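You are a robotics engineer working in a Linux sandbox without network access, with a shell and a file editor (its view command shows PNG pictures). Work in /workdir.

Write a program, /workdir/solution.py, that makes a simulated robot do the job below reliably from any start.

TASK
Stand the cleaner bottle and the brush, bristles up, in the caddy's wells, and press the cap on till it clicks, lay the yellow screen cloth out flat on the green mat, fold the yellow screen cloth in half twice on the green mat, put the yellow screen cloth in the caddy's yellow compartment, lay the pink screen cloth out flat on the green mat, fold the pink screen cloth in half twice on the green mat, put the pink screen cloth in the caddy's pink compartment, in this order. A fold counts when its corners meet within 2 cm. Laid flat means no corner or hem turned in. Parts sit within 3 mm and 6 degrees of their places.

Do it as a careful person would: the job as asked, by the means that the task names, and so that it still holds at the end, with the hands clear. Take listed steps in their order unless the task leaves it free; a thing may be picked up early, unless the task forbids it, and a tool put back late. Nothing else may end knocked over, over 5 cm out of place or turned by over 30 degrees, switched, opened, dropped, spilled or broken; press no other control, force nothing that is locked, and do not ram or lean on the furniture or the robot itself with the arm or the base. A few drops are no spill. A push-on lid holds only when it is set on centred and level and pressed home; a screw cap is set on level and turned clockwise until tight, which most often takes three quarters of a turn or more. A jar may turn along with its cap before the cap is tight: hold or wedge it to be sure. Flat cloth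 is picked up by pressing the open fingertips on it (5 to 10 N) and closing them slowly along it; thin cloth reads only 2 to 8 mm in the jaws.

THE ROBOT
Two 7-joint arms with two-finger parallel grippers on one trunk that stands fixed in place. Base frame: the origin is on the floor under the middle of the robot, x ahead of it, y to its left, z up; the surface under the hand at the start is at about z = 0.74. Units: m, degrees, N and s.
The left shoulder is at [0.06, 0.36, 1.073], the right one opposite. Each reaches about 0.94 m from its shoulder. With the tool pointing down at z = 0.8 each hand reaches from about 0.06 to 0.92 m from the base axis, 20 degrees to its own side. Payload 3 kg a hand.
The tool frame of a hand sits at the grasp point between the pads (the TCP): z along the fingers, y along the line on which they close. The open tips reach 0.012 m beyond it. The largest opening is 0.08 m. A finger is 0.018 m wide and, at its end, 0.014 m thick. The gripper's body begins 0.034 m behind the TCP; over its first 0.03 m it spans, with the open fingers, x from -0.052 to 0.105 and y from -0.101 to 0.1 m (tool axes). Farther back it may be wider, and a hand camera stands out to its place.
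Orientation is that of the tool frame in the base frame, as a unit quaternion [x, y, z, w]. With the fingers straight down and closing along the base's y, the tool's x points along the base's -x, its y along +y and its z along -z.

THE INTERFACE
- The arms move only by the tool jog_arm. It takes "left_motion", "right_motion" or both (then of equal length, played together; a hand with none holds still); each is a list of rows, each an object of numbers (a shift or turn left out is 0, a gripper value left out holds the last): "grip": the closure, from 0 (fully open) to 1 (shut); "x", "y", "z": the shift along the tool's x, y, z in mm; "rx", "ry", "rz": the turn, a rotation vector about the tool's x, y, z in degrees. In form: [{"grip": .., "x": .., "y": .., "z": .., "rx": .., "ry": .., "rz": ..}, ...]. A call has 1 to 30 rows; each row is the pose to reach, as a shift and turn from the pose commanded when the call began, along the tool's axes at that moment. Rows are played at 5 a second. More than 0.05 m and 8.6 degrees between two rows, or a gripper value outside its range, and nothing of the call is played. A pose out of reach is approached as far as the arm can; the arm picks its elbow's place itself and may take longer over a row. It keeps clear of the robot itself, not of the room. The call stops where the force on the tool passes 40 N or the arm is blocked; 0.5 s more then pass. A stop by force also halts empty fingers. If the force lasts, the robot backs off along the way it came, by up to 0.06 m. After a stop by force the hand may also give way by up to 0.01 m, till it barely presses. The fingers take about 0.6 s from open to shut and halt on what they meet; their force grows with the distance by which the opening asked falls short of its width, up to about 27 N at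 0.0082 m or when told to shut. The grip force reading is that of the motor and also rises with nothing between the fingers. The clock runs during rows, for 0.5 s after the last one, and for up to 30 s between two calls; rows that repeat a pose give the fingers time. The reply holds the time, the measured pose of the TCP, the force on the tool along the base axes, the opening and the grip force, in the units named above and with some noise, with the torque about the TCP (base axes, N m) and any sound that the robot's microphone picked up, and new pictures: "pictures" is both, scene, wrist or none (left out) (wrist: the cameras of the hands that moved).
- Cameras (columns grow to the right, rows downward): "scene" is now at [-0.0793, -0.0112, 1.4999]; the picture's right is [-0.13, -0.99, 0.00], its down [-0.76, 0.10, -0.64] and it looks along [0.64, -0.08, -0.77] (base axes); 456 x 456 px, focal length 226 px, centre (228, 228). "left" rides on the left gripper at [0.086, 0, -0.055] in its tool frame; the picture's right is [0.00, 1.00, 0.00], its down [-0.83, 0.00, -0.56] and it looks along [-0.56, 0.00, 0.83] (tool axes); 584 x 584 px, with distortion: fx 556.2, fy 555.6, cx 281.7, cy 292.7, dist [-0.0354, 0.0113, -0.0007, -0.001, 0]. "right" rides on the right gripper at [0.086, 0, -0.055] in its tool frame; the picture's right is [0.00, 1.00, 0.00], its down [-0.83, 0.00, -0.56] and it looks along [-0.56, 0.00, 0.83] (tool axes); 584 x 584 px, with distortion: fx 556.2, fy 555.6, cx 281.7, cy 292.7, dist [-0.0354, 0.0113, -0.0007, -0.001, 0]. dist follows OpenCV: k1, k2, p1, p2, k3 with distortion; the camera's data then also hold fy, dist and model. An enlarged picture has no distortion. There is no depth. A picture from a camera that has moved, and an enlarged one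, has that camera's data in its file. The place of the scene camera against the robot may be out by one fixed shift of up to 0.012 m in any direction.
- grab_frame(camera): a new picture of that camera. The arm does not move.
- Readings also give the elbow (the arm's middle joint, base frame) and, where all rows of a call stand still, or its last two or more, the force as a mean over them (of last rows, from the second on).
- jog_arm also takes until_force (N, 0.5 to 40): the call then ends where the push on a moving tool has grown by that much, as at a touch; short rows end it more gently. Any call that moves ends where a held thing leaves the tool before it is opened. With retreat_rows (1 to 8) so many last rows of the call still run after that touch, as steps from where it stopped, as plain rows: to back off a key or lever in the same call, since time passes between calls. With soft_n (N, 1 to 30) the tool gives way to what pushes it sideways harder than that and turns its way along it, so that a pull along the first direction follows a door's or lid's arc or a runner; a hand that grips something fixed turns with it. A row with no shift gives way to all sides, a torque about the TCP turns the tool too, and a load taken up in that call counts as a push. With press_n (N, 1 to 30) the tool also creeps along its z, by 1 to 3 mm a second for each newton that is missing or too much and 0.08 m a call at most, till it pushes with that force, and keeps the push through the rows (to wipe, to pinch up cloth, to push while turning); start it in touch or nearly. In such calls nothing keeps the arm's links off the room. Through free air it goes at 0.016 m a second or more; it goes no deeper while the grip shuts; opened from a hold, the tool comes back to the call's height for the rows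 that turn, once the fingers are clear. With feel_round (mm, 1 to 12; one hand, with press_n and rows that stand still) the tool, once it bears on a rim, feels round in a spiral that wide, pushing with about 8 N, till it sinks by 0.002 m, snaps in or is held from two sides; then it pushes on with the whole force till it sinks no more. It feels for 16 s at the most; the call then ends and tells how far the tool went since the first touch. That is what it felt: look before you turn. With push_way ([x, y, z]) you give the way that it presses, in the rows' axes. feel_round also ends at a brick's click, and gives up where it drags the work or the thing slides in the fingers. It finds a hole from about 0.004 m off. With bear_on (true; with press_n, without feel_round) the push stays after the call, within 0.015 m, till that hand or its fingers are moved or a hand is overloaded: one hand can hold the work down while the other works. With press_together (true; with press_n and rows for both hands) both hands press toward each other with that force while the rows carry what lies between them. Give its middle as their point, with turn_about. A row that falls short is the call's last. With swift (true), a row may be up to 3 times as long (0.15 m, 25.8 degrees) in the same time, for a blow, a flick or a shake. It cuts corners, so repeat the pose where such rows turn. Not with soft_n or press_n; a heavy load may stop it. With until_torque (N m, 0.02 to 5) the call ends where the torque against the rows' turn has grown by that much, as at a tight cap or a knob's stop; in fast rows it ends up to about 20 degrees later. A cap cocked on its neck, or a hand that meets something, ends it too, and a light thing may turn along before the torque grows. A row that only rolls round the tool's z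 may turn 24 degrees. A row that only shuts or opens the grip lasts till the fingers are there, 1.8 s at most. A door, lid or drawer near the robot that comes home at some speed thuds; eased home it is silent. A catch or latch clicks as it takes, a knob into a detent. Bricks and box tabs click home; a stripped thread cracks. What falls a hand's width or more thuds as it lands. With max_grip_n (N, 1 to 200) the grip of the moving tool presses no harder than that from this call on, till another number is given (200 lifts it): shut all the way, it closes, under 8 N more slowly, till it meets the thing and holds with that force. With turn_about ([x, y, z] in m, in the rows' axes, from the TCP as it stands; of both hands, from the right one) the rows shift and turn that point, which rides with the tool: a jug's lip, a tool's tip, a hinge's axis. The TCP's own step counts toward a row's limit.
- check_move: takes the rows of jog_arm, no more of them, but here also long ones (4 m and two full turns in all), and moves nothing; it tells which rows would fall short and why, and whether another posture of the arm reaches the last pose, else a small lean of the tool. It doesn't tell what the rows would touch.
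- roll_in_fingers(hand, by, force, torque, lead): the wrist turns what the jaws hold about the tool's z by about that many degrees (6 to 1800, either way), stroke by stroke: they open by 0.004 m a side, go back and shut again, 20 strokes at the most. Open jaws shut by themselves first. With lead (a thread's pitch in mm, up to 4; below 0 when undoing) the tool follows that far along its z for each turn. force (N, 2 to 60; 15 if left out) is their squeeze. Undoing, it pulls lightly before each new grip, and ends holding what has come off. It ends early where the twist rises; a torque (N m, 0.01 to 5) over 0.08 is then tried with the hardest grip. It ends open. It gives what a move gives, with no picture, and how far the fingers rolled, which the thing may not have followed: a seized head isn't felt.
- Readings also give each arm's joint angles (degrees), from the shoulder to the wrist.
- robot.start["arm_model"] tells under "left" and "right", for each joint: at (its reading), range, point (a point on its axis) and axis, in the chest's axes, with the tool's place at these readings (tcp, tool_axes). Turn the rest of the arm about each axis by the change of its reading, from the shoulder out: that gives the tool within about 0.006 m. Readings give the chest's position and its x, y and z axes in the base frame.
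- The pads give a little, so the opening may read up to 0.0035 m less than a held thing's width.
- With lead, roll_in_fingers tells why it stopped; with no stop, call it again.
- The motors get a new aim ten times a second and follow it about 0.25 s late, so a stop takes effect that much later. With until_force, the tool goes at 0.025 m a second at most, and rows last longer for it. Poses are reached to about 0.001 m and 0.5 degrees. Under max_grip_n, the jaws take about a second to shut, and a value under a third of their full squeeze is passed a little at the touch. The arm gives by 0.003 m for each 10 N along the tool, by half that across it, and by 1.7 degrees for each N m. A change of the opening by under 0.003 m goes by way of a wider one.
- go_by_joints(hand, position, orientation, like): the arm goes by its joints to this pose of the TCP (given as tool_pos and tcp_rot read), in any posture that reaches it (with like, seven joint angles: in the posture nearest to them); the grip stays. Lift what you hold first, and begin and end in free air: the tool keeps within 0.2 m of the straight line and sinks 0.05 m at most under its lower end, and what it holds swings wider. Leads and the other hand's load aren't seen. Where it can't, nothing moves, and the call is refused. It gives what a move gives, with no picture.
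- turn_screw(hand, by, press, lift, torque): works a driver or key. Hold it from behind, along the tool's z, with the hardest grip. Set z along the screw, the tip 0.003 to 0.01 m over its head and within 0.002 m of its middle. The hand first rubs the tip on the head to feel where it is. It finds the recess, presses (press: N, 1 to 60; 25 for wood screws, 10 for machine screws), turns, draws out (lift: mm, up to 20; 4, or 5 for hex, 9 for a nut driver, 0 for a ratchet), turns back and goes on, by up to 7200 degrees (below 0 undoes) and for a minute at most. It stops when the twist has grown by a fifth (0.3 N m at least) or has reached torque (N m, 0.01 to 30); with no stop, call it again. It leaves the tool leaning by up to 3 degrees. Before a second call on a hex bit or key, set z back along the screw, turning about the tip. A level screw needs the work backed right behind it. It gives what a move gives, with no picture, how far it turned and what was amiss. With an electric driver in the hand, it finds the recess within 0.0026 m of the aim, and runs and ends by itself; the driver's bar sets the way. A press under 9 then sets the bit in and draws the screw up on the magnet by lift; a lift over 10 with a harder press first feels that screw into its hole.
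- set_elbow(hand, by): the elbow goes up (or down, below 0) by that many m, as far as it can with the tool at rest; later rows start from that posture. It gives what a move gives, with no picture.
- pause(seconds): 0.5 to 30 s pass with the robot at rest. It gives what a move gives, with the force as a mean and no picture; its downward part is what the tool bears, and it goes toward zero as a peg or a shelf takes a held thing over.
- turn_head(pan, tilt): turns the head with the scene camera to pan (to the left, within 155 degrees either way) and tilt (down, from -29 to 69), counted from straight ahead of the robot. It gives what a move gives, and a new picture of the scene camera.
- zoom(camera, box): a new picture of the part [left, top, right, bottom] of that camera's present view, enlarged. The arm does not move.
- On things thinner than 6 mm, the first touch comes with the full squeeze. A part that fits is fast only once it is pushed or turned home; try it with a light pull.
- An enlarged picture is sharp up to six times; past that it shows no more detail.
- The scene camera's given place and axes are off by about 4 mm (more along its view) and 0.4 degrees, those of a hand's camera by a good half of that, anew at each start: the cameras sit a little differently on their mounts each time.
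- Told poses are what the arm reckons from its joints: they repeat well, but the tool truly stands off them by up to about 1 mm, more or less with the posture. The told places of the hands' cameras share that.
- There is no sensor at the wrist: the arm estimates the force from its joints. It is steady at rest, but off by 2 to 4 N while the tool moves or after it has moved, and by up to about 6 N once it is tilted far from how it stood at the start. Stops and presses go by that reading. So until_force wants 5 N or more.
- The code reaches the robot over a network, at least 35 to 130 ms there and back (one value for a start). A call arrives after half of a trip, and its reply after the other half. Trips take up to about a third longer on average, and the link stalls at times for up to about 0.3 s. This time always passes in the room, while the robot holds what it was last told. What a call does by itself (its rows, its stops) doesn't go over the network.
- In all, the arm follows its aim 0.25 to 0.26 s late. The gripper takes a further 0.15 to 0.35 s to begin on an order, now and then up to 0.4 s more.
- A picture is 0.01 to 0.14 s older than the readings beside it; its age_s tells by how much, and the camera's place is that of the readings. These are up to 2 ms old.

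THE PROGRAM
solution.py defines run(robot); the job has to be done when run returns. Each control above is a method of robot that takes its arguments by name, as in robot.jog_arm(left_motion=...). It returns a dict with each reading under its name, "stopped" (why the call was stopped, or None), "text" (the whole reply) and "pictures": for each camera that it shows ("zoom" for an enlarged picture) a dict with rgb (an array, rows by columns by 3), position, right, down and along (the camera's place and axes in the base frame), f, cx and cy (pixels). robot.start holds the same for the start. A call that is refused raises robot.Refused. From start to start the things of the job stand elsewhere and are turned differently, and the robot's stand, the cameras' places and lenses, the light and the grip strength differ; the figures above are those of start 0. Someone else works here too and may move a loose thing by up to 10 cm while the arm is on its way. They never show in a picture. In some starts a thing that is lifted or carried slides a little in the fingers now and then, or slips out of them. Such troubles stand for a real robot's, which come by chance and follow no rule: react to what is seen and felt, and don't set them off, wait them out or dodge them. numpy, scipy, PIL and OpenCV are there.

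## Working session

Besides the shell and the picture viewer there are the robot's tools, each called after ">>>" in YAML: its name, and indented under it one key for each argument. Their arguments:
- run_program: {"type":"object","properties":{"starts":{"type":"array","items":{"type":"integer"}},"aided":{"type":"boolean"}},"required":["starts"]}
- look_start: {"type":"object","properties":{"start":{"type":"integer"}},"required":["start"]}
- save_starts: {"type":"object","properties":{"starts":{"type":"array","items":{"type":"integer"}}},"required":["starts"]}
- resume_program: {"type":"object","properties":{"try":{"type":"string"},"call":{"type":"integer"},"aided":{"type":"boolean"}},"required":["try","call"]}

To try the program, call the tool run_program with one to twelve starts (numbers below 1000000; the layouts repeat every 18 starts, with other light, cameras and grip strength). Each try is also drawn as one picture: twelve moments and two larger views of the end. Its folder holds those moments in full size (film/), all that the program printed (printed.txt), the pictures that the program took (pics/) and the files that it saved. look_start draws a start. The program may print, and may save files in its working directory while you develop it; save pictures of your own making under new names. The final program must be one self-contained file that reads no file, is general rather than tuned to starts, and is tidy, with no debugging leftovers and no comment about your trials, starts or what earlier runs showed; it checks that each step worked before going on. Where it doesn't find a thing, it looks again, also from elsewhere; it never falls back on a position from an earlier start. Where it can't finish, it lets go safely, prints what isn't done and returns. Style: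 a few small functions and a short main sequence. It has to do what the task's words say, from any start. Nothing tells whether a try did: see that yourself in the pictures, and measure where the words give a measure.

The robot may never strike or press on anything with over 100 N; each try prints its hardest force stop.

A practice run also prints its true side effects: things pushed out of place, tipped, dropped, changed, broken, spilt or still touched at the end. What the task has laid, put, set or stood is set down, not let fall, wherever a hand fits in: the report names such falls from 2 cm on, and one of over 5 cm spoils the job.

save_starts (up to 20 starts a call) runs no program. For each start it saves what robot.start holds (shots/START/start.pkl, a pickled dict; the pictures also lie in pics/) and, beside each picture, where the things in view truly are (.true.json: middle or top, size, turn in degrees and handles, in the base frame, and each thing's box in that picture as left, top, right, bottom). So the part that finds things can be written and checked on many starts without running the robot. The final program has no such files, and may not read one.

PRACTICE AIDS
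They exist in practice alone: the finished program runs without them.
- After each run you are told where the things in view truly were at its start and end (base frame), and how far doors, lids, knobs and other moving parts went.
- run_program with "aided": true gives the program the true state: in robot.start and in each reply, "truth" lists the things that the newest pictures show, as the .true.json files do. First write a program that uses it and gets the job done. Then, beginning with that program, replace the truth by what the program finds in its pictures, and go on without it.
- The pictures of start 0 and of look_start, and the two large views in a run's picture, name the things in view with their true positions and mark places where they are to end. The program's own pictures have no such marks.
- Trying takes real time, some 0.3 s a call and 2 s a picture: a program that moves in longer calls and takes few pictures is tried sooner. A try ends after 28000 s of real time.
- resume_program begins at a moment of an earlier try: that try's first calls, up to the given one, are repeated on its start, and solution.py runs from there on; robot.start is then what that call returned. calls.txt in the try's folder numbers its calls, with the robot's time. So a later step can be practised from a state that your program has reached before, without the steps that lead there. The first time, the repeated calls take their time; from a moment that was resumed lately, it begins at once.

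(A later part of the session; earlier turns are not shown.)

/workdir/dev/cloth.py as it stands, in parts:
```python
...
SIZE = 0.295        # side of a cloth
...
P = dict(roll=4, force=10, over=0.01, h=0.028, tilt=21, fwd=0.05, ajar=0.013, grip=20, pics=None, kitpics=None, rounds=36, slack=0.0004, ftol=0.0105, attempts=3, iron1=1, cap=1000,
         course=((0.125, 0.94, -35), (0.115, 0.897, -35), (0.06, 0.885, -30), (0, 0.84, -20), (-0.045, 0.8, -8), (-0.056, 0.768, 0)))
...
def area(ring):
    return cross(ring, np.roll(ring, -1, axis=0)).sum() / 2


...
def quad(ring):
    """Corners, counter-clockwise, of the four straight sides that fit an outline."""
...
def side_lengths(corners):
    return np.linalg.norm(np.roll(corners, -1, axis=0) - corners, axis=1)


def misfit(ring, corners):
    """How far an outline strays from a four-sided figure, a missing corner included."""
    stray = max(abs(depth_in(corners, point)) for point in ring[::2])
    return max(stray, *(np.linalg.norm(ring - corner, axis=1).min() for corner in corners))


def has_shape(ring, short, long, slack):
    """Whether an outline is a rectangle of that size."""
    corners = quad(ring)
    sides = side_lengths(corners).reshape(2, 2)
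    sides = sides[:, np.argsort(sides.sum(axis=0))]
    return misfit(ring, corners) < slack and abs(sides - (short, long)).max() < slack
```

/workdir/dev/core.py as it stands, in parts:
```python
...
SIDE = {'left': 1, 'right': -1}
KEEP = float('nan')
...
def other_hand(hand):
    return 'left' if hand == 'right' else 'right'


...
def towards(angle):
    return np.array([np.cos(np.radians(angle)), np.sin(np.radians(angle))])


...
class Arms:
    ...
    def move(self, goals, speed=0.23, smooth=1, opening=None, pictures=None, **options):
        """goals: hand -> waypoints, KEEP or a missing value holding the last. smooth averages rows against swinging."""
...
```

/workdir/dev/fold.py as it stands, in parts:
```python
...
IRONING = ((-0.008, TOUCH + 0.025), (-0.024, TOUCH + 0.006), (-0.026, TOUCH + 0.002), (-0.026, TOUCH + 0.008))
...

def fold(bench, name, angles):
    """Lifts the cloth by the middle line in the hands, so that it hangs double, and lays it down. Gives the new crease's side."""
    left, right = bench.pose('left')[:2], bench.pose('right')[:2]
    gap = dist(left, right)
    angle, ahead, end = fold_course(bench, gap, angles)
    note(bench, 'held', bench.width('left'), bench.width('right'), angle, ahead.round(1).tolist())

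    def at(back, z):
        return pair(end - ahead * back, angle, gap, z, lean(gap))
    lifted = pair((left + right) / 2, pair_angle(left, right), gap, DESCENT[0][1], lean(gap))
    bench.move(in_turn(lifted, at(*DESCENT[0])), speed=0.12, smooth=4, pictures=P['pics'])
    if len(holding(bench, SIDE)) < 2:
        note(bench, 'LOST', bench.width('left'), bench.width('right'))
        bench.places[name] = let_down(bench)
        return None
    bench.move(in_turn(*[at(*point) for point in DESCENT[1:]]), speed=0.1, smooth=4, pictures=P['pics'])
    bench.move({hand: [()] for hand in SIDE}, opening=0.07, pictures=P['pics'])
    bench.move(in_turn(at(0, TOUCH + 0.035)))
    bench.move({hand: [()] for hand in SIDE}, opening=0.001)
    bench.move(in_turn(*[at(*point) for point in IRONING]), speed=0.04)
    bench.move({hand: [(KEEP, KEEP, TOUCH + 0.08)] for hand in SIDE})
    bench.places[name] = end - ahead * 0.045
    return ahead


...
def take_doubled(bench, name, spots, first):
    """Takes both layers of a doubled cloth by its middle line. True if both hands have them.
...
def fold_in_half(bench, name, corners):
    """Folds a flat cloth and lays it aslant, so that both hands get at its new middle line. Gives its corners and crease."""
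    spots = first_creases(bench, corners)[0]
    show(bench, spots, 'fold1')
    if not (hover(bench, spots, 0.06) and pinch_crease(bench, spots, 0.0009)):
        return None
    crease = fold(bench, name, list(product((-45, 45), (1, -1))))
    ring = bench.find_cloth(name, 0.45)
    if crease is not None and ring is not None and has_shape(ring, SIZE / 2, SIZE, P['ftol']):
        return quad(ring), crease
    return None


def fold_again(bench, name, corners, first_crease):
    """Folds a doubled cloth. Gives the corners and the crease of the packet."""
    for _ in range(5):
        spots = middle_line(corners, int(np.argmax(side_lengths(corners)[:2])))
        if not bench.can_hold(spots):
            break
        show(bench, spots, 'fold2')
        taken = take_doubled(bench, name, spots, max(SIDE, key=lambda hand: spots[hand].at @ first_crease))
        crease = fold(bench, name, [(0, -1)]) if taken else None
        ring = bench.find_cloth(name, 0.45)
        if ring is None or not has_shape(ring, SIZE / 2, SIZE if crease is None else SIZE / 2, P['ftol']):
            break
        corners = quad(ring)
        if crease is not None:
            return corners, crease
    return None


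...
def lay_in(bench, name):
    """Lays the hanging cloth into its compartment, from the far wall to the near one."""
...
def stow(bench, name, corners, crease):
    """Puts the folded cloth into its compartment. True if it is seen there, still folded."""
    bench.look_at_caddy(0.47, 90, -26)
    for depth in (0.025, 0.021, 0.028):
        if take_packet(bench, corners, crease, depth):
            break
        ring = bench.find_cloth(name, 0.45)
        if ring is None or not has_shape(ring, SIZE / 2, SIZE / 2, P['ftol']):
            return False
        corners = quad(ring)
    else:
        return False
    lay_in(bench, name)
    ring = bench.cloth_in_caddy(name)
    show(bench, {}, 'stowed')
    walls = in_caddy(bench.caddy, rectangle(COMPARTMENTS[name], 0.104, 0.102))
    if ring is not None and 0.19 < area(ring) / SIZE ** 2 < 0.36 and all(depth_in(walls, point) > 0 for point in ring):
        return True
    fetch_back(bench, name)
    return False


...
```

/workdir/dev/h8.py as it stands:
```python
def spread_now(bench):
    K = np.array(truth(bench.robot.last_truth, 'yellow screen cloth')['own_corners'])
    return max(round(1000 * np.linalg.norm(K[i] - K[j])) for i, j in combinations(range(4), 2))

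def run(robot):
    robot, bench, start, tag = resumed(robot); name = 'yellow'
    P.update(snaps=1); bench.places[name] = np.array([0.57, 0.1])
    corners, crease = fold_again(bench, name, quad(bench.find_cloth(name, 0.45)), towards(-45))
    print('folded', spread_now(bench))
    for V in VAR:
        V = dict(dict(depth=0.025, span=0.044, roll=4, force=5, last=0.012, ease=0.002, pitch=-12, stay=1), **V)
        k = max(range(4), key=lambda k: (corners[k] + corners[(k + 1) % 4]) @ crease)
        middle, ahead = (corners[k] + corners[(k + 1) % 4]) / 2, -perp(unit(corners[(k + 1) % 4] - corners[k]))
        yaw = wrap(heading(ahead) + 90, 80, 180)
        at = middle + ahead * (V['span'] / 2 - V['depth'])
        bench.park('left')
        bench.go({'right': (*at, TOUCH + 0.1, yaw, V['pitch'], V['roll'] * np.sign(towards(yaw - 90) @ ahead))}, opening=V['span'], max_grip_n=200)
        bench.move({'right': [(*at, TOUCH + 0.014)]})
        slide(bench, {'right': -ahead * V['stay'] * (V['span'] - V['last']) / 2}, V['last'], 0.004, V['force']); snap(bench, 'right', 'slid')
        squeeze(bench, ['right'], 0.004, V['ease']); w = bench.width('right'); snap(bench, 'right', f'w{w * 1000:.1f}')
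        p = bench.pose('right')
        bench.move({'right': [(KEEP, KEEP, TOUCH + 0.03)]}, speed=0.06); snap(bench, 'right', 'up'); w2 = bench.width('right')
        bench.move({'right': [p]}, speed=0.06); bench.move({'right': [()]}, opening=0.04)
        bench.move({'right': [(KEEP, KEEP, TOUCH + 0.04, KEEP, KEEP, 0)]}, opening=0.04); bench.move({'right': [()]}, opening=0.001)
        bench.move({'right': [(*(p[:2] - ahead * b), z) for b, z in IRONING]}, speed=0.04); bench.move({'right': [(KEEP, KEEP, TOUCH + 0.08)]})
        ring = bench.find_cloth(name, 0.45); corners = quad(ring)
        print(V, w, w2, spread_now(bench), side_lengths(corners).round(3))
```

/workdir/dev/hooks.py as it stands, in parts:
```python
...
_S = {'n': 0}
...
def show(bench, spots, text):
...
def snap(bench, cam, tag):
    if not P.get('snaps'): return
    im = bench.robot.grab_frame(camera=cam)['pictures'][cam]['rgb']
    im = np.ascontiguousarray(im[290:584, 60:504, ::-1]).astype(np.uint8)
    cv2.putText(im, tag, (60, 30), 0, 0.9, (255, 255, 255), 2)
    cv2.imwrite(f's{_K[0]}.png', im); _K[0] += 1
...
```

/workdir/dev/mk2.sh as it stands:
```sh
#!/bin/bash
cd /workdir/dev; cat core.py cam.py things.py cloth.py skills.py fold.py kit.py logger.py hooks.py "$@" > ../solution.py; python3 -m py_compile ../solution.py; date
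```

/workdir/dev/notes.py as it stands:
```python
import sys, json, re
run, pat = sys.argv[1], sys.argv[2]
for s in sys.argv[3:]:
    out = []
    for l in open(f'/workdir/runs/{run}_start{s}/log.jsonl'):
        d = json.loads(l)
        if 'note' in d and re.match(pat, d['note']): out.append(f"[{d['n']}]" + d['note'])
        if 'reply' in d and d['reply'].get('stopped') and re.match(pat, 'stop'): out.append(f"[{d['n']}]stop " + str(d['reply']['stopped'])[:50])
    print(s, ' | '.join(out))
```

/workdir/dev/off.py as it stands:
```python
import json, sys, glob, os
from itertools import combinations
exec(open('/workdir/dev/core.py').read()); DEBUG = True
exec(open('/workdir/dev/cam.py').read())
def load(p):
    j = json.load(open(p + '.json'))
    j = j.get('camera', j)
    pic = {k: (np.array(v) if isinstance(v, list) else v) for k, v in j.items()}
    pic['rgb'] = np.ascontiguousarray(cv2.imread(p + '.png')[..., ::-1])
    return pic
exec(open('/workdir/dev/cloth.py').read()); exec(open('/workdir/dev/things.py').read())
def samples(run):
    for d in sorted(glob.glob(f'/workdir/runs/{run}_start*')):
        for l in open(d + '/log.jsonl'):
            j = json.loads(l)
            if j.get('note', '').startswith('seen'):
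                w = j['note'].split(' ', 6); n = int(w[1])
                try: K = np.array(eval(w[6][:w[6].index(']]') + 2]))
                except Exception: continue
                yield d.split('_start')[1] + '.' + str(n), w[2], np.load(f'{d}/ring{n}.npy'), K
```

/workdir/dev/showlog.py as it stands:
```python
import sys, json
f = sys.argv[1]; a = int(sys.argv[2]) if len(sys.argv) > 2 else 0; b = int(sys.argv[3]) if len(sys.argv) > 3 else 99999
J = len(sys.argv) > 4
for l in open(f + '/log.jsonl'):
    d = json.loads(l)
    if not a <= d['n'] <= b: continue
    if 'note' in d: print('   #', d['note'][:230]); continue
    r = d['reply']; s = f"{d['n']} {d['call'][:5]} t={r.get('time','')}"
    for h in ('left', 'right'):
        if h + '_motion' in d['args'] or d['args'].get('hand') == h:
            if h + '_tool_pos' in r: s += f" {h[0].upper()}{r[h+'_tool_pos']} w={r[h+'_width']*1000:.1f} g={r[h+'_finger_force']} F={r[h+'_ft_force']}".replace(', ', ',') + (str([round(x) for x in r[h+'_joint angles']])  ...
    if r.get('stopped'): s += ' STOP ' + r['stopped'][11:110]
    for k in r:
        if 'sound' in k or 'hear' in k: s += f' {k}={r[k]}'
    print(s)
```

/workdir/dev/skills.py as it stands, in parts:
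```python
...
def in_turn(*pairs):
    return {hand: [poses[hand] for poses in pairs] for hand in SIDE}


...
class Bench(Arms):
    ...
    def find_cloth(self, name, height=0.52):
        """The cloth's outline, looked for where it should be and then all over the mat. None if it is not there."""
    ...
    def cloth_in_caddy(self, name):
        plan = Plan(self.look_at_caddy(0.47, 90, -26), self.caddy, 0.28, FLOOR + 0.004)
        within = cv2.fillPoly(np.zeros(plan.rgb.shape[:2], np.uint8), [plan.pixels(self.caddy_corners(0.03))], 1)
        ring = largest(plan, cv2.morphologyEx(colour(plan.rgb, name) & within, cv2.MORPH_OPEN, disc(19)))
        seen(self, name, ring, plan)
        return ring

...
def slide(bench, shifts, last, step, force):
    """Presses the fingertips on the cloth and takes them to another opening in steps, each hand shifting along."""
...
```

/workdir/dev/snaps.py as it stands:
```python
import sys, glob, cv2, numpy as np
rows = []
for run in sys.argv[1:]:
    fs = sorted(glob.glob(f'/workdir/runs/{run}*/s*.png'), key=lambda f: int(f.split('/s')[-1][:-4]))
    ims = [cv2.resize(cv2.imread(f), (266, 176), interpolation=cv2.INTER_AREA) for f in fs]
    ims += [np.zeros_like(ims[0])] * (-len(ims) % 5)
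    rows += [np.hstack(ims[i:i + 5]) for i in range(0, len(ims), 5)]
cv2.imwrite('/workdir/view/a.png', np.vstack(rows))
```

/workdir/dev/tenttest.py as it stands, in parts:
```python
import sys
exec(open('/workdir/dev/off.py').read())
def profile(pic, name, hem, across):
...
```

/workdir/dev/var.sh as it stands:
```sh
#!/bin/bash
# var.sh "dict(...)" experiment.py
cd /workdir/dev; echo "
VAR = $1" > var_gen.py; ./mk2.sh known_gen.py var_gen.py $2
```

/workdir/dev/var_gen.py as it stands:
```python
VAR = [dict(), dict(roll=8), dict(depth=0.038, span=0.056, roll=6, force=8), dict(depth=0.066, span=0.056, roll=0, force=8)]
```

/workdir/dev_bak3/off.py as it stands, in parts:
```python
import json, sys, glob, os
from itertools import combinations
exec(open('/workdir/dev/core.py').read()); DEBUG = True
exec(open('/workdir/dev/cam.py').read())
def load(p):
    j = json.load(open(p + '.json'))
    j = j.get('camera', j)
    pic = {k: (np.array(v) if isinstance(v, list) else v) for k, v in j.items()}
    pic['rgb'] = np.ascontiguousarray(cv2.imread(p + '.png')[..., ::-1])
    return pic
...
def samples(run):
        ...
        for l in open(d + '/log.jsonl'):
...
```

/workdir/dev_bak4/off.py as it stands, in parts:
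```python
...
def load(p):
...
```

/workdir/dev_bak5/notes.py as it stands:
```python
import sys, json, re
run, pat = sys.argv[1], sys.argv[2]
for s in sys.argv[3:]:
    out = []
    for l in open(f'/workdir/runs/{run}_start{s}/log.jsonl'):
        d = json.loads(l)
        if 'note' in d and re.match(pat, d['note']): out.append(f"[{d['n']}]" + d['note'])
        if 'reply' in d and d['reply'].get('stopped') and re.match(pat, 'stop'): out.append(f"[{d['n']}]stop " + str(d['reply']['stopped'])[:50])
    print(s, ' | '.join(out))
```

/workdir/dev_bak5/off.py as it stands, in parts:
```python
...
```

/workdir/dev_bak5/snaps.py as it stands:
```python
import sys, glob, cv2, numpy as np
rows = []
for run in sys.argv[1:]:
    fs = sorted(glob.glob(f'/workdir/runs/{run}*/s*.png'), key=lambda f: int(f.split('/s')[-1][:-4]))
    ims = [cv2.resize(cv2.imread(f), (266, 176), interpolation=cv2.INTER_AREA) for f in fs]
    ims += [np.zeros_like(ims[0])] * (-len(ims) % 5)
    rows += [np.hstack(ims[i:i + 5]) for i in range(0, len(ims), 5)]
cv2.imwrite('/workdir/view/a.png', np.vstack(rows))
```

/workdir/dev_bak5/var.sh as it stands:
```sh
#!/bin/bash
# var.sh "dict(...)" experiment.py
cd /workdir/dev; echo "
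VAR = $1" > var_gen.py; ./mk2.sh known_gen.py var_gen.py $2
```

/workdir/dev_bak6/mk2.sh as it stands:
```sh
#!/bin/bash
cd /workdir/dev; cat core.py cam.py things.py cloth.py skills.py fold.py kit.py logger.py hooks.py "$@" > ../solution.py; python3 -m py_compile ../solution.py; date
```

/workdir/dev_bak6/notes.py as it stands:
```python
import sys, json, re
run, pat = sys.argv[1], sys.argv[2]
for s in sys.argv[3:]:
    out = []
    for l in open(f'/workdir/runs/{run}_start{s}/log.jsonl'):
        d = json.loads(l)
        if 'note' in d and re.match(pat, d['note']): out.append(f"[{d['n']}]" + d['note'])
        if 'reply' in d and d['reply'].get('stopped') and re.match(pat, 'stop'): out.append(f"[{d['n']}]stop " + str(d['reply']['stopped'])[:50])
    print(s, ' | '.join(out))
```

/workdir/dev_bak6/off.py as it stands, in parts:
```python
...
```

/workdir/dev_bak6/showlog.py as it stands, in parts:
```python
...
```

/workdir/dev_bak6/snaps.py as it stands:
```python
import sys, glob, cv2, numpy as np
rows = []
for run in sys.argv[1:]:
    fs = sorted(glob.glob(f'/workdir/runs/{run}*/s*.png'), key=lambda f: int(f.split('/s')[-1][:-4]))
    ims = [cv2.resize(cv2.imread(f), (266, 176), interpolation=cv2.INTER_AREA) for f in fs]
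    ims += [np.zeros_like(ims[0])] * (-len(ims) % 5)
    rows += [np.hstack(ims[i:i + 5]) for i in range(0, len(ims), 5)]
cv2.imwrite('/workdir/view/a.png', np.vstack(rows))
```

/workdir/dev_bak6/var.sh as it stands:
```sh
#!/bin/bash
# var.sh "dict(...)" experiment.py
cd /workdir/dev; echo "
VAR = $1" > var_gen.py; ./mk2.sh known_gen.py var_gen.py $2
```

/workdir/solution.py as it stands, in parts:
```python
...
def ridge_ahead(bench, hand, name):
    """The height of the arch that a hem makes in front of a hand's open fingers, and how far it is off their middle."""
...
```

View /workdir/view/a.png

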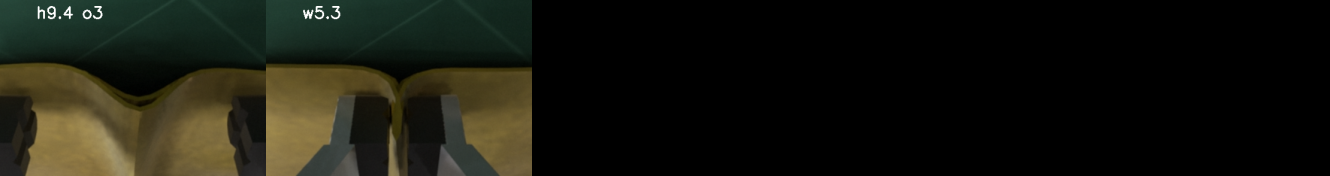

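```bash
cd /workdir; cat > dev/fstat.py <<'E'
import sys
exec(open('/workdir/dev/off.py').read())
H, Q4 = [], []
for d in sorted(glob.glob('/workdir/runs/*_start*')):
    if int(d.split('/')[-1][:3]) < int(sys.argv[1]) or not os.path.exists(d + '/log.jsonl'): continue
    for l in open(d + '/log.jsonl'):
        if not l.startswith('{"note": "seen'): continue
        w = json.loads(l)['note'].split(' ', 6); n = int(w[1])
        try: K = np.array(eval(w[6][:w[6].index(']]') + 2])); ring = np.load(f'{d}/ring{n}.npy')
        except Exception: continue
        D = sorted(np.linalg.norm(a - b) * 1000 for a, b in combinations(K, 2)); a = area(ring) / SIZE ** 2
        Q = quad(ring); s = side_lengths(Q) * 1000; m = misfit(ring, Q) * 1000; box = sorted(cv2.minAreaRect((ring * 1000).astype(np.float32))[1])
        row = f"a{a:.3f} {s.min():.0f}-{s.max():.0f} m{m:.0f} b{box[0]:.0f}x{box[1]:.0f}"
        if 0.22 < a < 0.33 and m < 20 and s.max() < 185: Q4.append((round(D[-1]), row))
        if 0.46 < a < 0.58 and m < 20 and s.max() > 270 and s.min() < 170: H.append((round(D[1]), row))
print('quarter', ' | '.join(f'{d}: {r}' for d, r in sorted(set(Q4))))
print('half', ' | '.join(f'{d}: {r}' for d, r in sorted(set(H))))
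E
python3 dev/fstat.py 30
```

```text
quarter 12: a0.264 148-158 m6 b151x157 | 12: a0.266 149-158 m4 b153x157 | 13: a0.262 149-155 m6 b151x155 | 14: a0.263 149-153 m6 b153x155 | 14: a0.263 150-152 m6 b153x155 | 14: a0.288 150-166 m5 b154x167 | 16: a0.265 149-160 m7 b152x158 | 17: a0.263 149-153 m3 b154x154 | 17: a0.264 150-155 m6 b153x154 | 19: a0.260 150-152 m4 b152x153 | 19: a0.261 133-171 m18 b154x167 | 22: a0.267 148-159 m10 b153x158 | 27: a0.267 149-157 m8 b154x158 | 29: a0.258 145-155 m6 b154x155 | 29: a0.259 144-156 m6 b154x154 | 29: a0.259 145-156 m6 b154x155 | 29: a0.259 145-156 m7 b153x155 | 29: a0.273 148-163 m12 b158x162 | 29: a0.273 150-161 m13 b158x162 | 31: a0.273 148-172 m14 b152x170 | 31: a0.275 149-164 m15 b156x163 | 34: a0.265 142-163 m7 b157x161 | 35: a0.267 143-165 m7 b156x162 | 36: a0.272 147-165 m17 b157x162 | 38: a0.261 143-158 m7 b156x158 | 62: a0.269 142-169 m17 b162x174 | 62: a0.269 142-170 m17 b162x174 | 67: a0.257 146-156 m16 b157x159 | 67: a0.258 148-154 m16 b157x159 | 71: a0.261 131-170 m16 b167x168 | 79: a0.231 124-160 m17 b154x160 | 118: a0.246 126-157 m19 b157x173 | 175: a0.237 117-170 m19 b166x179 | 193: a0.263 123-182 m19 b163x183
half 5: a0.505 147-297 m5 b151x299 | 5: a0.510 149-300 m4 b151x303 | 6: a0.501 146-297 m5 b150x302 | 6: a0.504 146-298 m10 b151x301 | 6: a0.511 148-298 m6 b152x301 | 6: a0.519 151-300 m7 b153x303 | 7: a0.501 146-298 m6 b151x302 | 7: a0.504 146-299 m6 b151x302 | 7: a0.505 146-299 m6 b151x302 | 7: a0.505 146-299 m6 b151x303 | 7: a0.511 149-301 m4 b151x301 | 7: a0.512 148-302 m4 b151x303 | 7: a0.512 150-297 m5 b153x305 | 8: a0.502 144-303 m8 b150x302 | 8: a0.503 147-298 m6 b152x299 | 8: a0.513 148-300 m6 b151x305 | 8: a0.516 149-305 m7 b154x305 | 8: a0.518 150-300 m5 b153x303 | 9: a0.507 147-300 m6 b150x302 | 9: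 a0.518 151-301 m5 b153x303 | 9: a0.519 149-304 m8 b152x306 | 9: a0.519 151-302 m8 b154x305 | 9: a0.522 150-302 m3 b153x303 | 10: a0.464 147-279 m7 b153x277 | 10: a0.512 148-301 m5 b151x305 | 11: a0.505 146-298 m6 b150x304 | 11: a0.506 147-298 m7 b150x304 | 12: a0.505 146-299 m6 b151x302 | 12: a0.510 147-305 m8 b152x304 | 13: a0.485 149-307 m15 b158x300 | 13: a0.511 148-302 m4 b151x302 | 13: a0.515 149-308 m11 b153x306 | 15: a0.510 145-304 m4 b150x307 | 23: a0.515 147-318 m14 b152x314 | 24: a0.489 145-296 m17 b156x302 | 28: a0.467 150-289 m15 b165x287 | 28: a0.468 151-289 m16 b165x287 | 28: a0.507 146-311 m17 b148x310 | 28: a0.509 146-308 m16 b150x309 | 28: a0.511 147-306 m15 b150x308 | 53: a0.512 142-305 m10 b155x315 | 87: a0.547 169-287 m20 b180x306 | 233: a0.492 168-309 m19 b268x288
```

```bash
cd /workdir; cat > dev/ed.py <<'E'
S, F, C, K, M, O, T = ('/workdir/dev/' + n + '.py' for n in 'skills fold cloth kit main core things'.split())
def sub(f, a, b, n=1):
    s = open(f).read(); assert a in s, (f, a); open(f, 'w').write(s.replace(a, b) if n == 0 else s.replace(a, b, n))
def between(f, a, b, new):
    s = open(f).read(); i = s.index(a); j = s.index(b, i + 1) if b else len(s); open(f, 'w').write(s[:i] + new + s[j:])
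E
python3 - <<'E'
exec(open('/workdir/dev/ed.py').read())
between(C, 'def has_shape', None, '''def has_shape(ring, short, long, under):
    """Whether an outline is a rectangle of that size. A layer that sticks out adds to a side, a pleat takes from it."""
    if ring is None:
        return False
    corners = quad(ring)
    sides = side_lengths(corners).reshape(2, 2)
    excess = sides[:, np.argsort(sides.sum(axis=0))] - (short, long)
    return misfit(ring, corners) < max(0.01, under) and -under < excess.min() and excess.max() < 0.0145
''')
sub(F, "if crease is not None and ring is not None and has_shape(ring, SIZE / 2, SIZE, P['ftol']):", "if crease is not None and has_shape(ring, SIZE / 2, SIZE, 0.005):")
sub(F, """        if ring is None or not has_shape(ring, SIZE / 2, SIZE if crease is None else SIZE / 2, P['ftol']):
            break
        corners = quad(ring)
        if crease is not None:
            return corners, crease
""", """        if crease is not None and has_shape(ring, SIZE / 2, SIZE / 2, 0.0015):
            return quad(ring), crease
        if not has_shape(ring, SIZE / 2, SIZE, 0.013):
            break
        corners = quad(ring)
""")
sub(F, "if ring is None or not has_shape(ring, SIZE / 2, SIZE / 2, P['ftol']):", "if not has_shape(ring, SIZE / 2, SIZE / 2, 0.012):")
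E
dev/var.sh "[dict(), dict(roll=8), dict(depth=0.038, span=0.056, roll=6, force=8), dict(depth=0.066, span=0.056, roll=0, force=8)]" h8.py
```

```text
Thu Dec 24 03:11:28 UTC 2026
```

>>> resume_program:
  try: "runs/032_start3"
  call: 57
  aided: true

```text
start 3: the program ran to its end; ended at 300 s after 93 calls; force stops 0; side effects: none; picture: runs/049_start3/film.png
truly, at the start (base frame, m): cleaning caddy middle [0.591, -0.241, 0.758], turned -90.0 degrees; screen cleaner bottle middle [0.541, -0.241, 0.803], turned -90.0 degrees; dusting brush middle [0.641, -0.181, 0.791], turned -90.0 degrees; bottle cap middle [0.446, -0.176, 0.76], turned 90.0 degrees; yellow screen cloth middle [0.489, 0.358, 0.758], its own corners [[0.429, 0.288, 0.741], [0.477, 0.364, 0.741], [0.534, 0.458, 0.741], [0.571, 0.385, 0.753]], 21% lying open; green mat top [0.607, -0.075, 0.74], turned -90.0 degrees; caddy's yellow compartment top [0.494, -0.214, 0.744], turned -90.0 degrees; pink screen cloth middle [0.725, 0.354, 0.761], its own corners [[0.634, 0.305, 0.741], [0.67, 0.413, 0.742], [0.682, 0.453, 0.769], [0.799, 0.278, 0.767]], 27% lying open; caddy's pink compartment top [0.688, -0.214, 0.744], turned -90.0 degrees; orange t-shirt middle [0.57, -0.547, 0.793], its own corners (two of the hem, then the upper outer ends) [[0.691, -0.526, 0.795], [0.687, -0.591, 0.79], [0.6, -0.618, 0.791], [0.605, -0.475, 0.793]], the middle of its top edge [0.696, -0.547, 0.789], 28% lying open; folded orange t-shirt middle [0.58, -0.553, 0.771], turned -89.0 degrees; folded orange t-shirt middle [0.588, -0.548, 0.75], turned -91.0 degrees
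truly, at the end (base frame, m): cleaning caddy middle [0.591, -0.241, 0.758], turned -90.0 degrees; screen cleaner bottle middle [0.541, -0.241, 0.803], turned -90.0 degrees; dusting brush middle [0.645, -0.179, 0.791], turned -107.0 degrees; bottle cap middle [0.446, -0.176, 0.76], turned 90.0 degrees; yellow screen cloth middle [0.543, 0.008, 0.744], its own corners [[0.621, 0.075, 0.742], [0.614, 0.079, 0.742], [0.582, 0.088, 0.741], [0.623, 0.068, 0.744]], 29% lying open; green mat top [0.607, -0.075, 0.74], turned -90.0 degrees; caddy's yellow compartment top [0.494, -0.214, 0.744], turned -90.0 degrees; pink screen cloth middle [0.752, 0.434, 0.756], its own corners [[0.713, 0.381, 0.741], [0.729, 0.419, 0.741], [0.765, 0.501, 0.743], [0.765, 0.44, 0.798]], 17% lying open; caddy's pink compartment top [0.688, -0.214, 0.744], turned -90.0 degrees; orange t-shirt middle [0.57, -0.547, 0.793], its own corners (two of the hem, then the upper outer ends) [[0.691, -0.526, 0.795], [0.687, -0.591, 0.79], [0.6, -0.618, 0.791], [0.605, -0.475, 0.793]], the middle of its top edge [0.696, -0.547, 0.789], 28% lying open; folded orange t-shirt middle [0.58, -0.553, 0.771], turned -89.0 degrees; folded orange t-shirt middle [0.588, -0.548, 0.75], turned -91.0 degrees
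folded 16
{'depth': 0.025, 'span': 0.044, 'roll': 4, 'force': 5, 'last': 0.012, 'ease': 0.002, 'pitch': -12, 'stay': 1} 0.0 0.0 16 [0.149 0.149 0.158 0.152]
{'depth': 0.025, 'span': 0.044, 'roll': 8, 'force': 5, 'last': 0.012, 'ease': 0.002, 'pitch': -12, 'stay': 1} 0.0 0.0 16 [0.149 0.15  0.157 0.153]
{'depth': 0.038, 'span': 0.056, 'roll': 6, 'force': 8, 'last': 0.012, 'ease': 0.002, 'pitch': -12, 'stay': 1} 0.0022 0.0022 36 [0.147 0.148 0.156 0.167]
{'depth': 0.066, 'span': 0.056, 'roll': 0, 'force': 8, 'last': 0.012, 'ease': 0.002, 'pitch': -12, 'stay': 1} 0.0023 0.0023 46 [0.145 0.145 0.164 0.173]
```

```bash
cd /workdir; python3 dev/snaps.py 049
```

```text
(no output)
```

View /workdir/view/a.png

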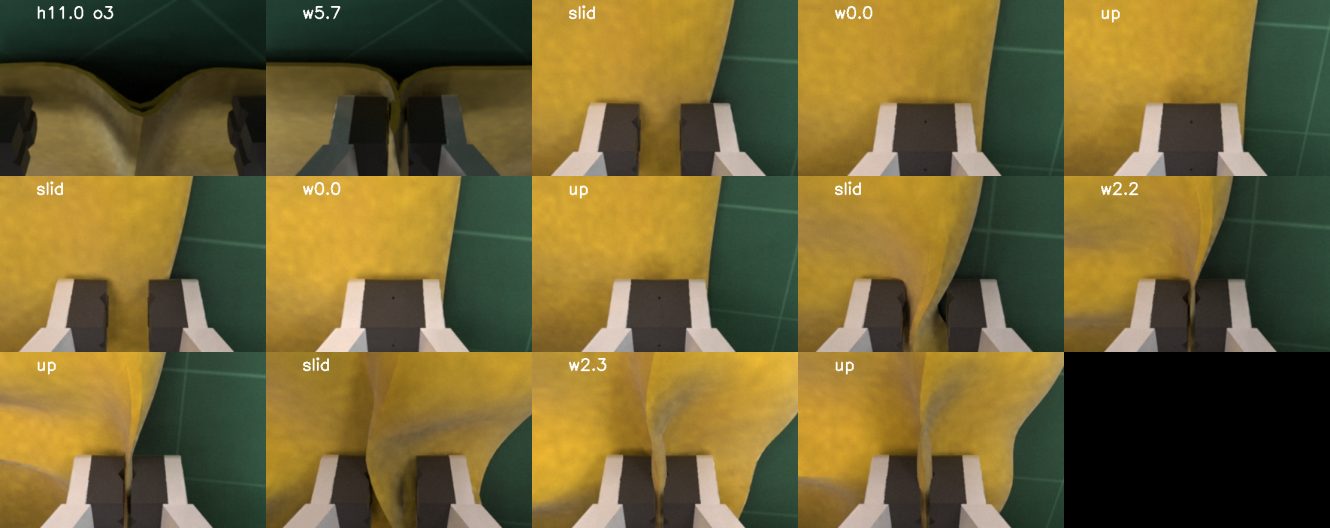

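```bash
cd /workdir; python3 - <<'E'
exec(open('/workdir/dev/ed.py').read())
sub(F, "def fold(bench, name, angles):", "def fold(bench, name, angles, ironers=SIDE):")
sub(F, """    bench.move({hand: [()] for hand in SIDE}, opening=0.001)
    bench.move(in_turn(*[at(*point) for point in IRONING]), speed=0.04)
""", """    bench.move({hand: [()] for hand in ironers}, opening=0.001)
    bench.move({hand: [at(*point)[hand] for point in P.get('ironing', IRONING)] for hand in ironers}, speed=0.04)
""")
sub(F, """        taken = take_doubled(bench, name, spots, max(SIDE, key=lambda hand: spots[hand].at @ first_crease))
        crease = fold(bench, name, [(0, -1)]) if taken else None
""", """        first = max(SIDE, key=lambda hand: spots[hand].at @ first_crease)
        crease = fold(bench, name, [(0, -1)], P.get('ironers') or [other_hand(first)]) if take_doubled(bench, name, spots, first) else None
""")
s = open('/workdir/dev/h8.py').read()
s = s.replace("    corners, crease = fold_again(bench, name, quad(bench.find_cloth(name, 0.45)), towards(-45))\n", "    P.update(VAR[0]); fold_again(bench, name, quad(bench.find_cloth(name, 0.45)), towards(-45))\n    corners, crease = quad(np.load(f'ring{_S[\"n\"]}.npy')), np.array([-1.0, 0])\n").replace("for V in VAR:", "for V in VAR[1:]:")
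s = s.replace("        slide(bench,", "        snap(bench, 'right', 'before')\n        slide(bench,")
a = s.index("        bench.move({'right': [p]}")
s = s[:a] + """        print(V, w, w2)
        if w2 > 0.003:
            bench.move({'right': [(*(middle - ahead * 0.07), 0.85, KEEP, KEEP, 0), (*(middle - ahead * 0.12), 0.93)]}, speed=0.1, smooth=3, pictures='wrist')
            print('hang', spread_now(bench)); bench.look = None
            lay_in(bench, name); ring = bench.cloth_in_caddy(name); print('stowed', spread_now(bench), side_lengths(quad(ring)).round(3), misfit(ring, quad(ring))); show(bench, {}, '')
            break
"""
open('/workdir/dev/h8.py', 'w').write(s)
E
dev/var.sh "[dict(), dict()]" h8.py
```

```text
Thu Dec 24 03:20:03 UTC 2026
```

>>> resume_program:
  try: "runs/032_start3"
  call: 57
  aided: true

```text
start 3: the program ran to its end; ended at 198 s after 32 calls; force stops 0; side effects: kit yellow is still touched; picture: runs/050_start3/film.png
truly, at the start (base frame, m): cleaning caddy middle [0.591, -0.241, 0.758], turned -90.0 degrees; screen cleaner bottle middle [0.541, -0.241, 0.803], turned -90.0 degrees; dusting brush middle [0.641, -0.181, 0.791], turned -90.0 degrees; bottle cap middle [0.446, -0.176, 0.76], turned 90.0 degrees; yellow screen cloth middle [0.489, 0.358, 0.758], its own corners [[0.429, 0.288, 0.741], [0.477, 0.364, 0.741], [0.534, 0.458, 0.741], [0.571, 0.385, 0.753]], 21% lying open; green mat top [0.607, -0.075, 0.74], turned -90.0 degrees; caddy's yellow compartment top [0.494, -0.214, 0.744], turned -90.0 degrees; pink screen cloth middle [0.725, 0.354, 0.761], its own corners [[0.634, 0.305, 0.741], [0.67, 0.413, 0.742], [0.682, 0.453, 0.769], [0.799, 0.278, 0.767]], 27% lying open;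 caddy's pink compartment top [0.688, -0.214, 0.744], turned -90.0 degrees; orange t-shirt middle [0.57, -0.547, 0.793], its own corners (two of the hem, then the upper outer ends) [[0.691, -0.526, 0.795], [0.687, -0.591, 0.79], [0.6, -0.618, 0.791], [0.605, -0.475, 0.793]], the middle of its top edge [0.696, -0.547, 0.789], 28% lying open; folded orange t-shirt middle [0.58, -0.553, 0.771], turned -89.0 degrees; folded orange t-shirt middle [0.588, -0.548, 0.75], turned -91.0 degrees
truly, at the end (base frame, m): cleaning caddy middle [0.591, -0.241, 0.758], turned -90.0 degrees; screen cleaner bottle middle [0.541, -0.241, 0.803], turned -90.0 degrees; dusting brush middle [0.645, -0.179, 0.791], turned -107.0 degrees; bottle cap middle [0.446, -0.176, 0.76], turned 90.0 degrees; yellow screen cloth middle [0.522, 0.011, 0.75], its own corners [[0.58, 0.089, 0.743], [0.569, 0.092, 0.742], [0.513, 0.113, 0.741], [0.584, 0.087, 0.743]], 26% lying open; green mat top [0.607, -0.075, 0.74], turned -90.0 degrees; caddy's yellow compartment top [0.494, -0.214, 0.744], turned -90.0 degrees; pink screen cloth middle [0.752, 0.434, 0.756], its own corners [[0.713, 0.381, 0.741], [0.729, 0.419, 0.741], [0.765, 0.501, 0.743], [0.765, 0.44, 0.798]], 17% lying open
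folded 17
{'depth': 0.025, 'span': 0.044, 'roll': 4, 'force': 5, 'last': 0.012, 'ease': 0.002, 'pitch': -12, 'stay': 1} 0.003 0.0029
```

```bash
cd /workdir; python3 dev/snaps.py 050; python3 dev/notes.py 050 'shape' 3
```

```text
3 [1]shape 0 yellow 0.51 [4, 7, 296, 296, 298, 298] [148, 299, 146, 298] 6 | [22]shape 1 yellow 0.28 [5, 8, 8, 12, 13, 17] [152, 150, 153, 161] 9
```

View /workdir/view/a.png

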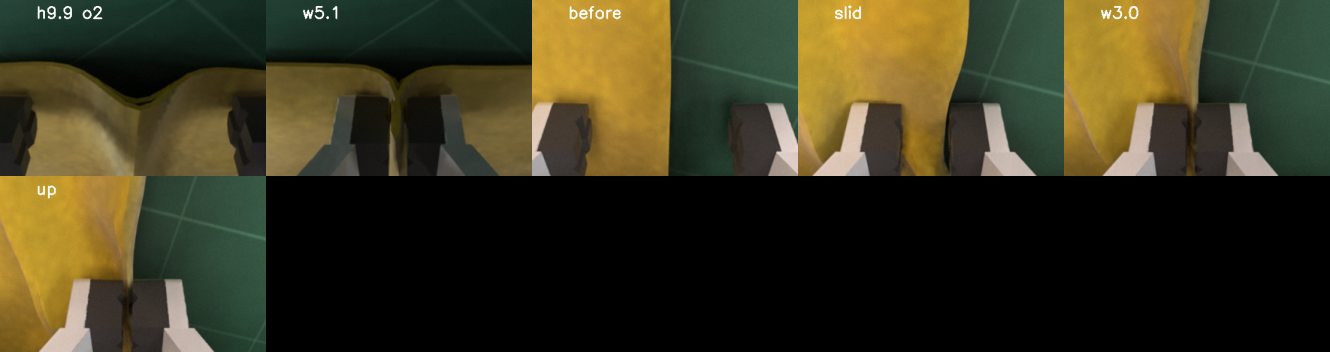

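```bash
cd /workdir; ls runs | tail -4
python3 dev/showlog.py runs/050_start3 13 32 | cut -c1-150; python3 dev/notes.py 039 'held|over' 42; grep -l "stow\|take_packet" runs/03[2-8]*/solution.py | tr '\n' ' '
```

```text
047_start59
048_start3
049_start3
050_start3
13 jog_a t=167.5 L[0.6604,0.0569,0.9195] w=4.9 g=23.1 F=[-0.9,0.6,0.2] R[0.6602,-0.0566,0.9181] w=4.7 g=19.6 F=[-0.4,1.8,0.7]
14 jog_a t=171.2 L[0.4624,0.0562,0.7646] w=6.1 g=25.6 F=[2.4,0.7,10.8] R[0.4597,-0.0556,0.759] w=4.9 g=20.2 F=[2.4,-0.5,3.0]
15 jog_a t=174.5 L[0.4627,0.0562,0.7674] w=70.2 g=0.1 F=[0.5,0.2,0.2] R[0.4594,-0.0562,0.7578] w=69.7 g=0.1 F=[-0.6,-1.1,0.6]
16 jog_a t=175.2 L[0.4607,0.0568,0.7877] w=70.2 g=0.0 F=[0.7,0.5,0.2] R[0.4591,-0.0566,0.7849] w=69.7 g=0.0 F=[-1.6,0.7,0.8]
17 jog_a t=177.8 L[0.4602,0.0564,0.7878] w=0.0 g=5.3 F=[-0.2,1.4,1.0]
18 jog_a t=179.7 L[0.4336,0.0567,0.7603] w=0.0 g=5.0 F=[0.1,-0.9,0.9]
19 jog_a t=180.7 L[0.4341,0.0561,0.8328] w=0.0 g=4.8 F=[-0.1,0.3,0.8] R[0.4597,-0.0568,0.8324] w=69.7 g=0.0 F=[-0.8,-0.1,1.6]
20 jog_a t=182.0 R[0.4599,-0.0566,1.0001] w=69.7 g=0.0 F=[0.3,-0.2,-2.2]
21 go_by t=183.8 R[0.53,-0.2737,1.0297] w=69.7 g=0.0 F=[-0.7,0.7,-1.8]
22 jog_a t=185.8 L[0.4969,-0.0458,1.0665] w=79.6 g=0.0 F=[-0.1,-0.1,0.5] R[0.53,-0.2726,1.0298] w=79.7 g=0.2 F=[-0.5,0.4,-0.2]
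   # shape 1 yellow 0.28 [5, 8, 8, 12, 13, 17] [152, 150, 153, 161] 9
   # seen 1 yellow 0.28 a0.27 m9 [[0.588, 0.085, 0.742], [0.576, 0.089, 0.741], [0.583, 0.091, 0.744], [0.592, 0.083, 0.743]] [0.15199999511241913, 0.
23 jog_a t=188.0 L[0.5304,0.3004,1.0316] w=79.6 g=0.1 F=[-1.2,0.2,0.6]
24 jog_a t=190.1 R[0.4535,-0.0088,0.8511] w=43.7 g=0.0 F=[0.8,-1.3,-1.1]
25 jog_a t=191.1 R[0.4542,-0.0089,0.7653] w=43.7 g=0.1 F=[-1.6,-0.1,-0.2]
26 grab_ t=
27 jog_a t=195.1 R[0.4709,-0.0068,0.7574] w=14.4 g=7.3 F=[-1.7,0.5,6.6]
28 grab_ t=
29 jog_a t=197.4 R[0.4718,-0.0069,0.7653] w=3.0 g=24.9 F=[0.4,0.2,5.6]
30 grab_ t=
31 jog_a t=198.4 R[0.4701,-0.0079,0.7815] w=2.9 g=24.8 F=[-2.1,-0.9,-2.0]
32 grab_ t=
42 [80]held 0.0026 0.0026 -45 [0.7, -0.7] | [90]held 0.0039 0.0044 0 [-1.0, -0.0] | [99]held 0.0047 | [101]over 0.0044 0.0 | [175]held 0.0026 0.0026 -45 [0.7, -0.7] | [187]held 0.0044 0.0047 0 [-1.0, -0.0] | [196]held 0.0044 | [198]over 0.0042 0.0
runs/032_start3/solution.py runs/033_start3/solution.py runs/034_start3/solution.py runs/035_start3/solution.py runs/036_start3/solution.py runs/037_start3/solution.py runs/038_start3/solution.py 
```

View /workdir/runs/050_start3/film.png

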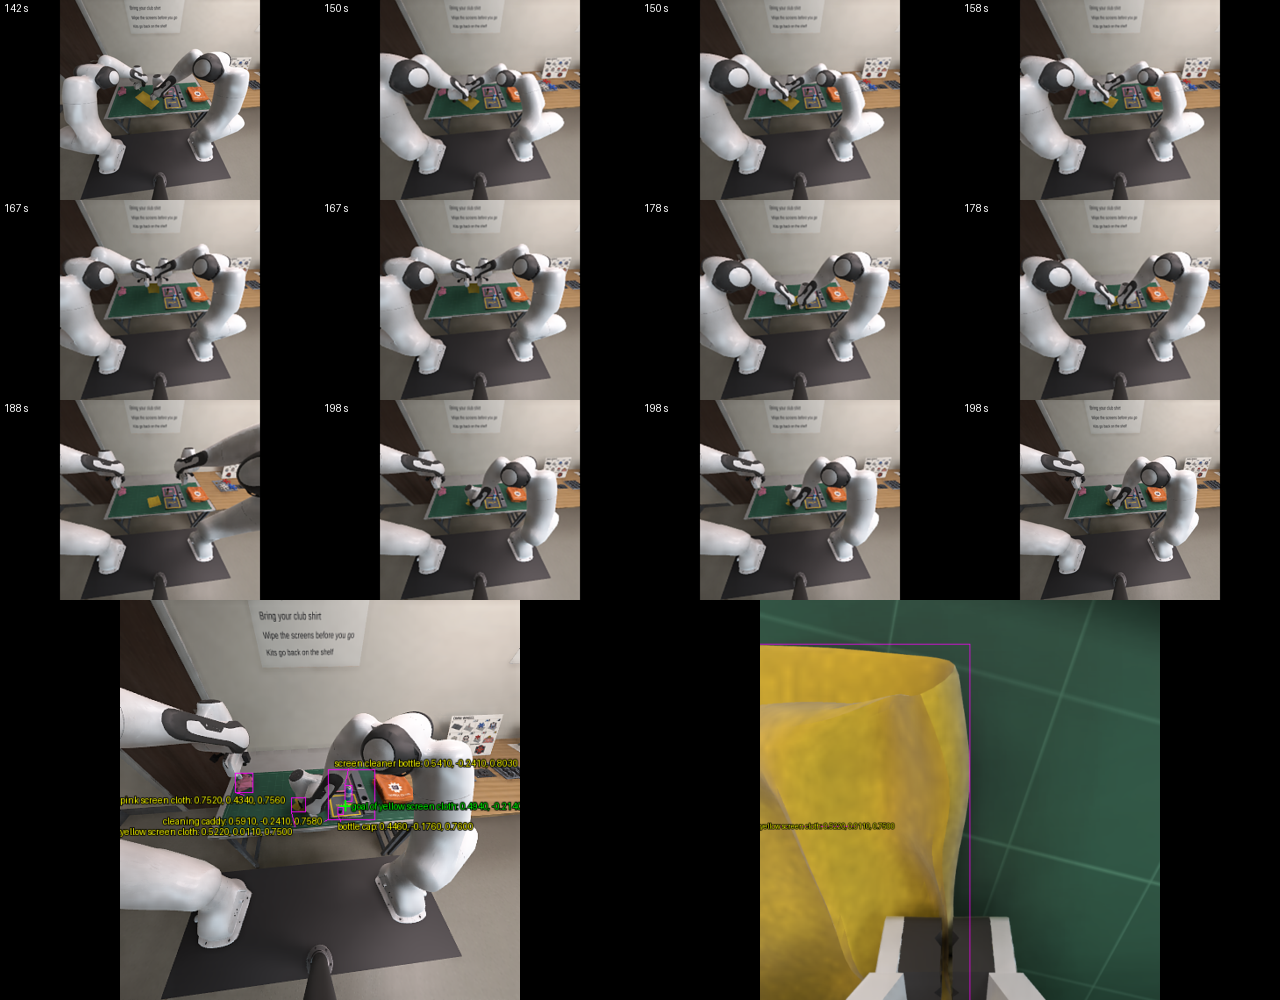

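```bash
cd /workdir; for r in 042 043 044 045; do echo "== $r"; cut -c1-260 runs/${r}_start3/printed.txt; done; python3 dev/snaps.py 045
```

```text
== 042
{'lift': 0.04, 'back': 0.006, 's2': 0.06, 'f2': 0, 'z2': 0.006}
first 289 [[55,143,1],[58,144,2],[50,-145,2],[45,-145,1]] 0.0601 0.0046
lifted 268 [[54,134,1],[55,134,2],[50,-133,2],[45,-134,1]] 0.0601 0.0046
back 281 [[56,140,1],[59,141,2],[51,-140,2],[47,-140,1]] 0.0601 0.0046
down 281 [[54,140,1],[56,141,2],[54,-141,2],[49,-140,1]] 0.0601 0.0046
near 279 [[56,139,1],[57,139,2],[55,-139,2],[50,-140,1]] 0.02 0.0046
held 263 [[65,131,1],[66,131,2],[65,-131,2],[60,-132,1]] 0.0055 0.0046
hang 17 [[65,12,32],[67,11,36],[64,-5,34],[61,-2,30]] 0.0055 0.0044
low 21 [[66,-130,1],[71,-117,1],[65,-136,2],[61,-135,1]] 0.0062 0.0047
laid 21 [[66,-129,1],[71,-116,1],[65,-135,2],[60,-134,1]] 0.0698 0.0697
== 043
{'lift': 0.04, 'back': 0.006, 's2': 0.06, 'f2': 0, 'z2': 0.006, 'way': ((0.25, 0.9, 0), (0.23, 0.885, 0), (0.14, 0.855, 0), (0.03, 0.78, 0), (0, 0.7595, 0))}
down 280 [[56,140,1],[58,139,2],[55,-140,2],[50,-140,1]] 0.0601 0.0047
held 262 [[67,130,1],[70,129,2],[67,-131,2],[62,-131,1]] 0.0051 0.0047
hang 16 [[64,8,11],[67,6,17],[63,-6,14],[60,-6,10]] 0.0051 0.0047
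brush 20 [[68,-60,1],[73,-47,1],[73,-66,2],[67,-66,1]] 0.0051 0.0047
low 20 [[67,-130,1],[73,-118,1],[67,-136,3],[63,-135,2]] 0.006 0.0049
laid 21 [[68,-128,1],[73,-116,1],[67,-134,2],[63,-134,1]] 0.0702 0.0697
== 044
{'lift': 0.04, 'back': 0.006, 's2': 0.06, 'f2': 0, 'z2': 0.006, 'way': ((0.22, 0.9, 45), (0.2, 0.875, 45), (0.11, 0.825, 45), (0.03, 0.78, 20), (0, 0.7595, 5))}
down 279 [[57,138,1],[59,139,2],[54,-140,2],[50,-140,1]] 0.0601 0.0046
held 261 [[67,130,1],[69,129,2],[66,-131,2],[61,-131,1]] 0.0049 0.0046
hang 27 [[64,-4,16],[66,-4,19],[65,-29,27],[60,-24,15]] 0.0049 0.0046
brush 22 [[68,-103,1],[72,-91,1],[70,-110,1],[62,-111,1]] 0.0049 0.0044
low 20 [[68,-131,1],[71,-121,1],[67,-135,2],[60,-138,2]] 0.0057 0.0046
laid 21 [[71,-128,1],[74,-117,1],[71,-133,2],[64,-135,1]] 0.0697 0.0703
== 045
{'lift': 0.04, 'back': 0.006, 's2': 0.06, 'f2': 0, 'z2': 0.006, 'iron': ((0.008, 0.025), (0.024, 0.006), (0.026, 0.002))}
held 263 [[67,130,1],[69,129,2],[65,-132,2],[60,-133,1]] 0.0053 0.0046
hang 19 [[64,10,31],[66,10,36],[61,-8,33],[59,-6,29]] 0.0052 0.0046
low 18 [[67,-130,1],[71,-119,1],[65,-136,3],[62,-135,2]] 0.0062 0.0047
laid 18 [[67,-129,1],[71,-118,1],[65,-135,3],[62,-134,1]] 0.0703 0.0702
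over 18 [[67,-137,1],[71,-126,1],[65,-143,3],[62,-142,1]] 0.0005 0.0
ironed 14 [[70,-152,2],[73,-142,1],[69,-148,4],[64,-153,3]] 0.0 0.0
after 15 [[70,-125,2],[73,-115,1],[70,-121,4],[64,-127,4]] 0.0701 0.0696
```

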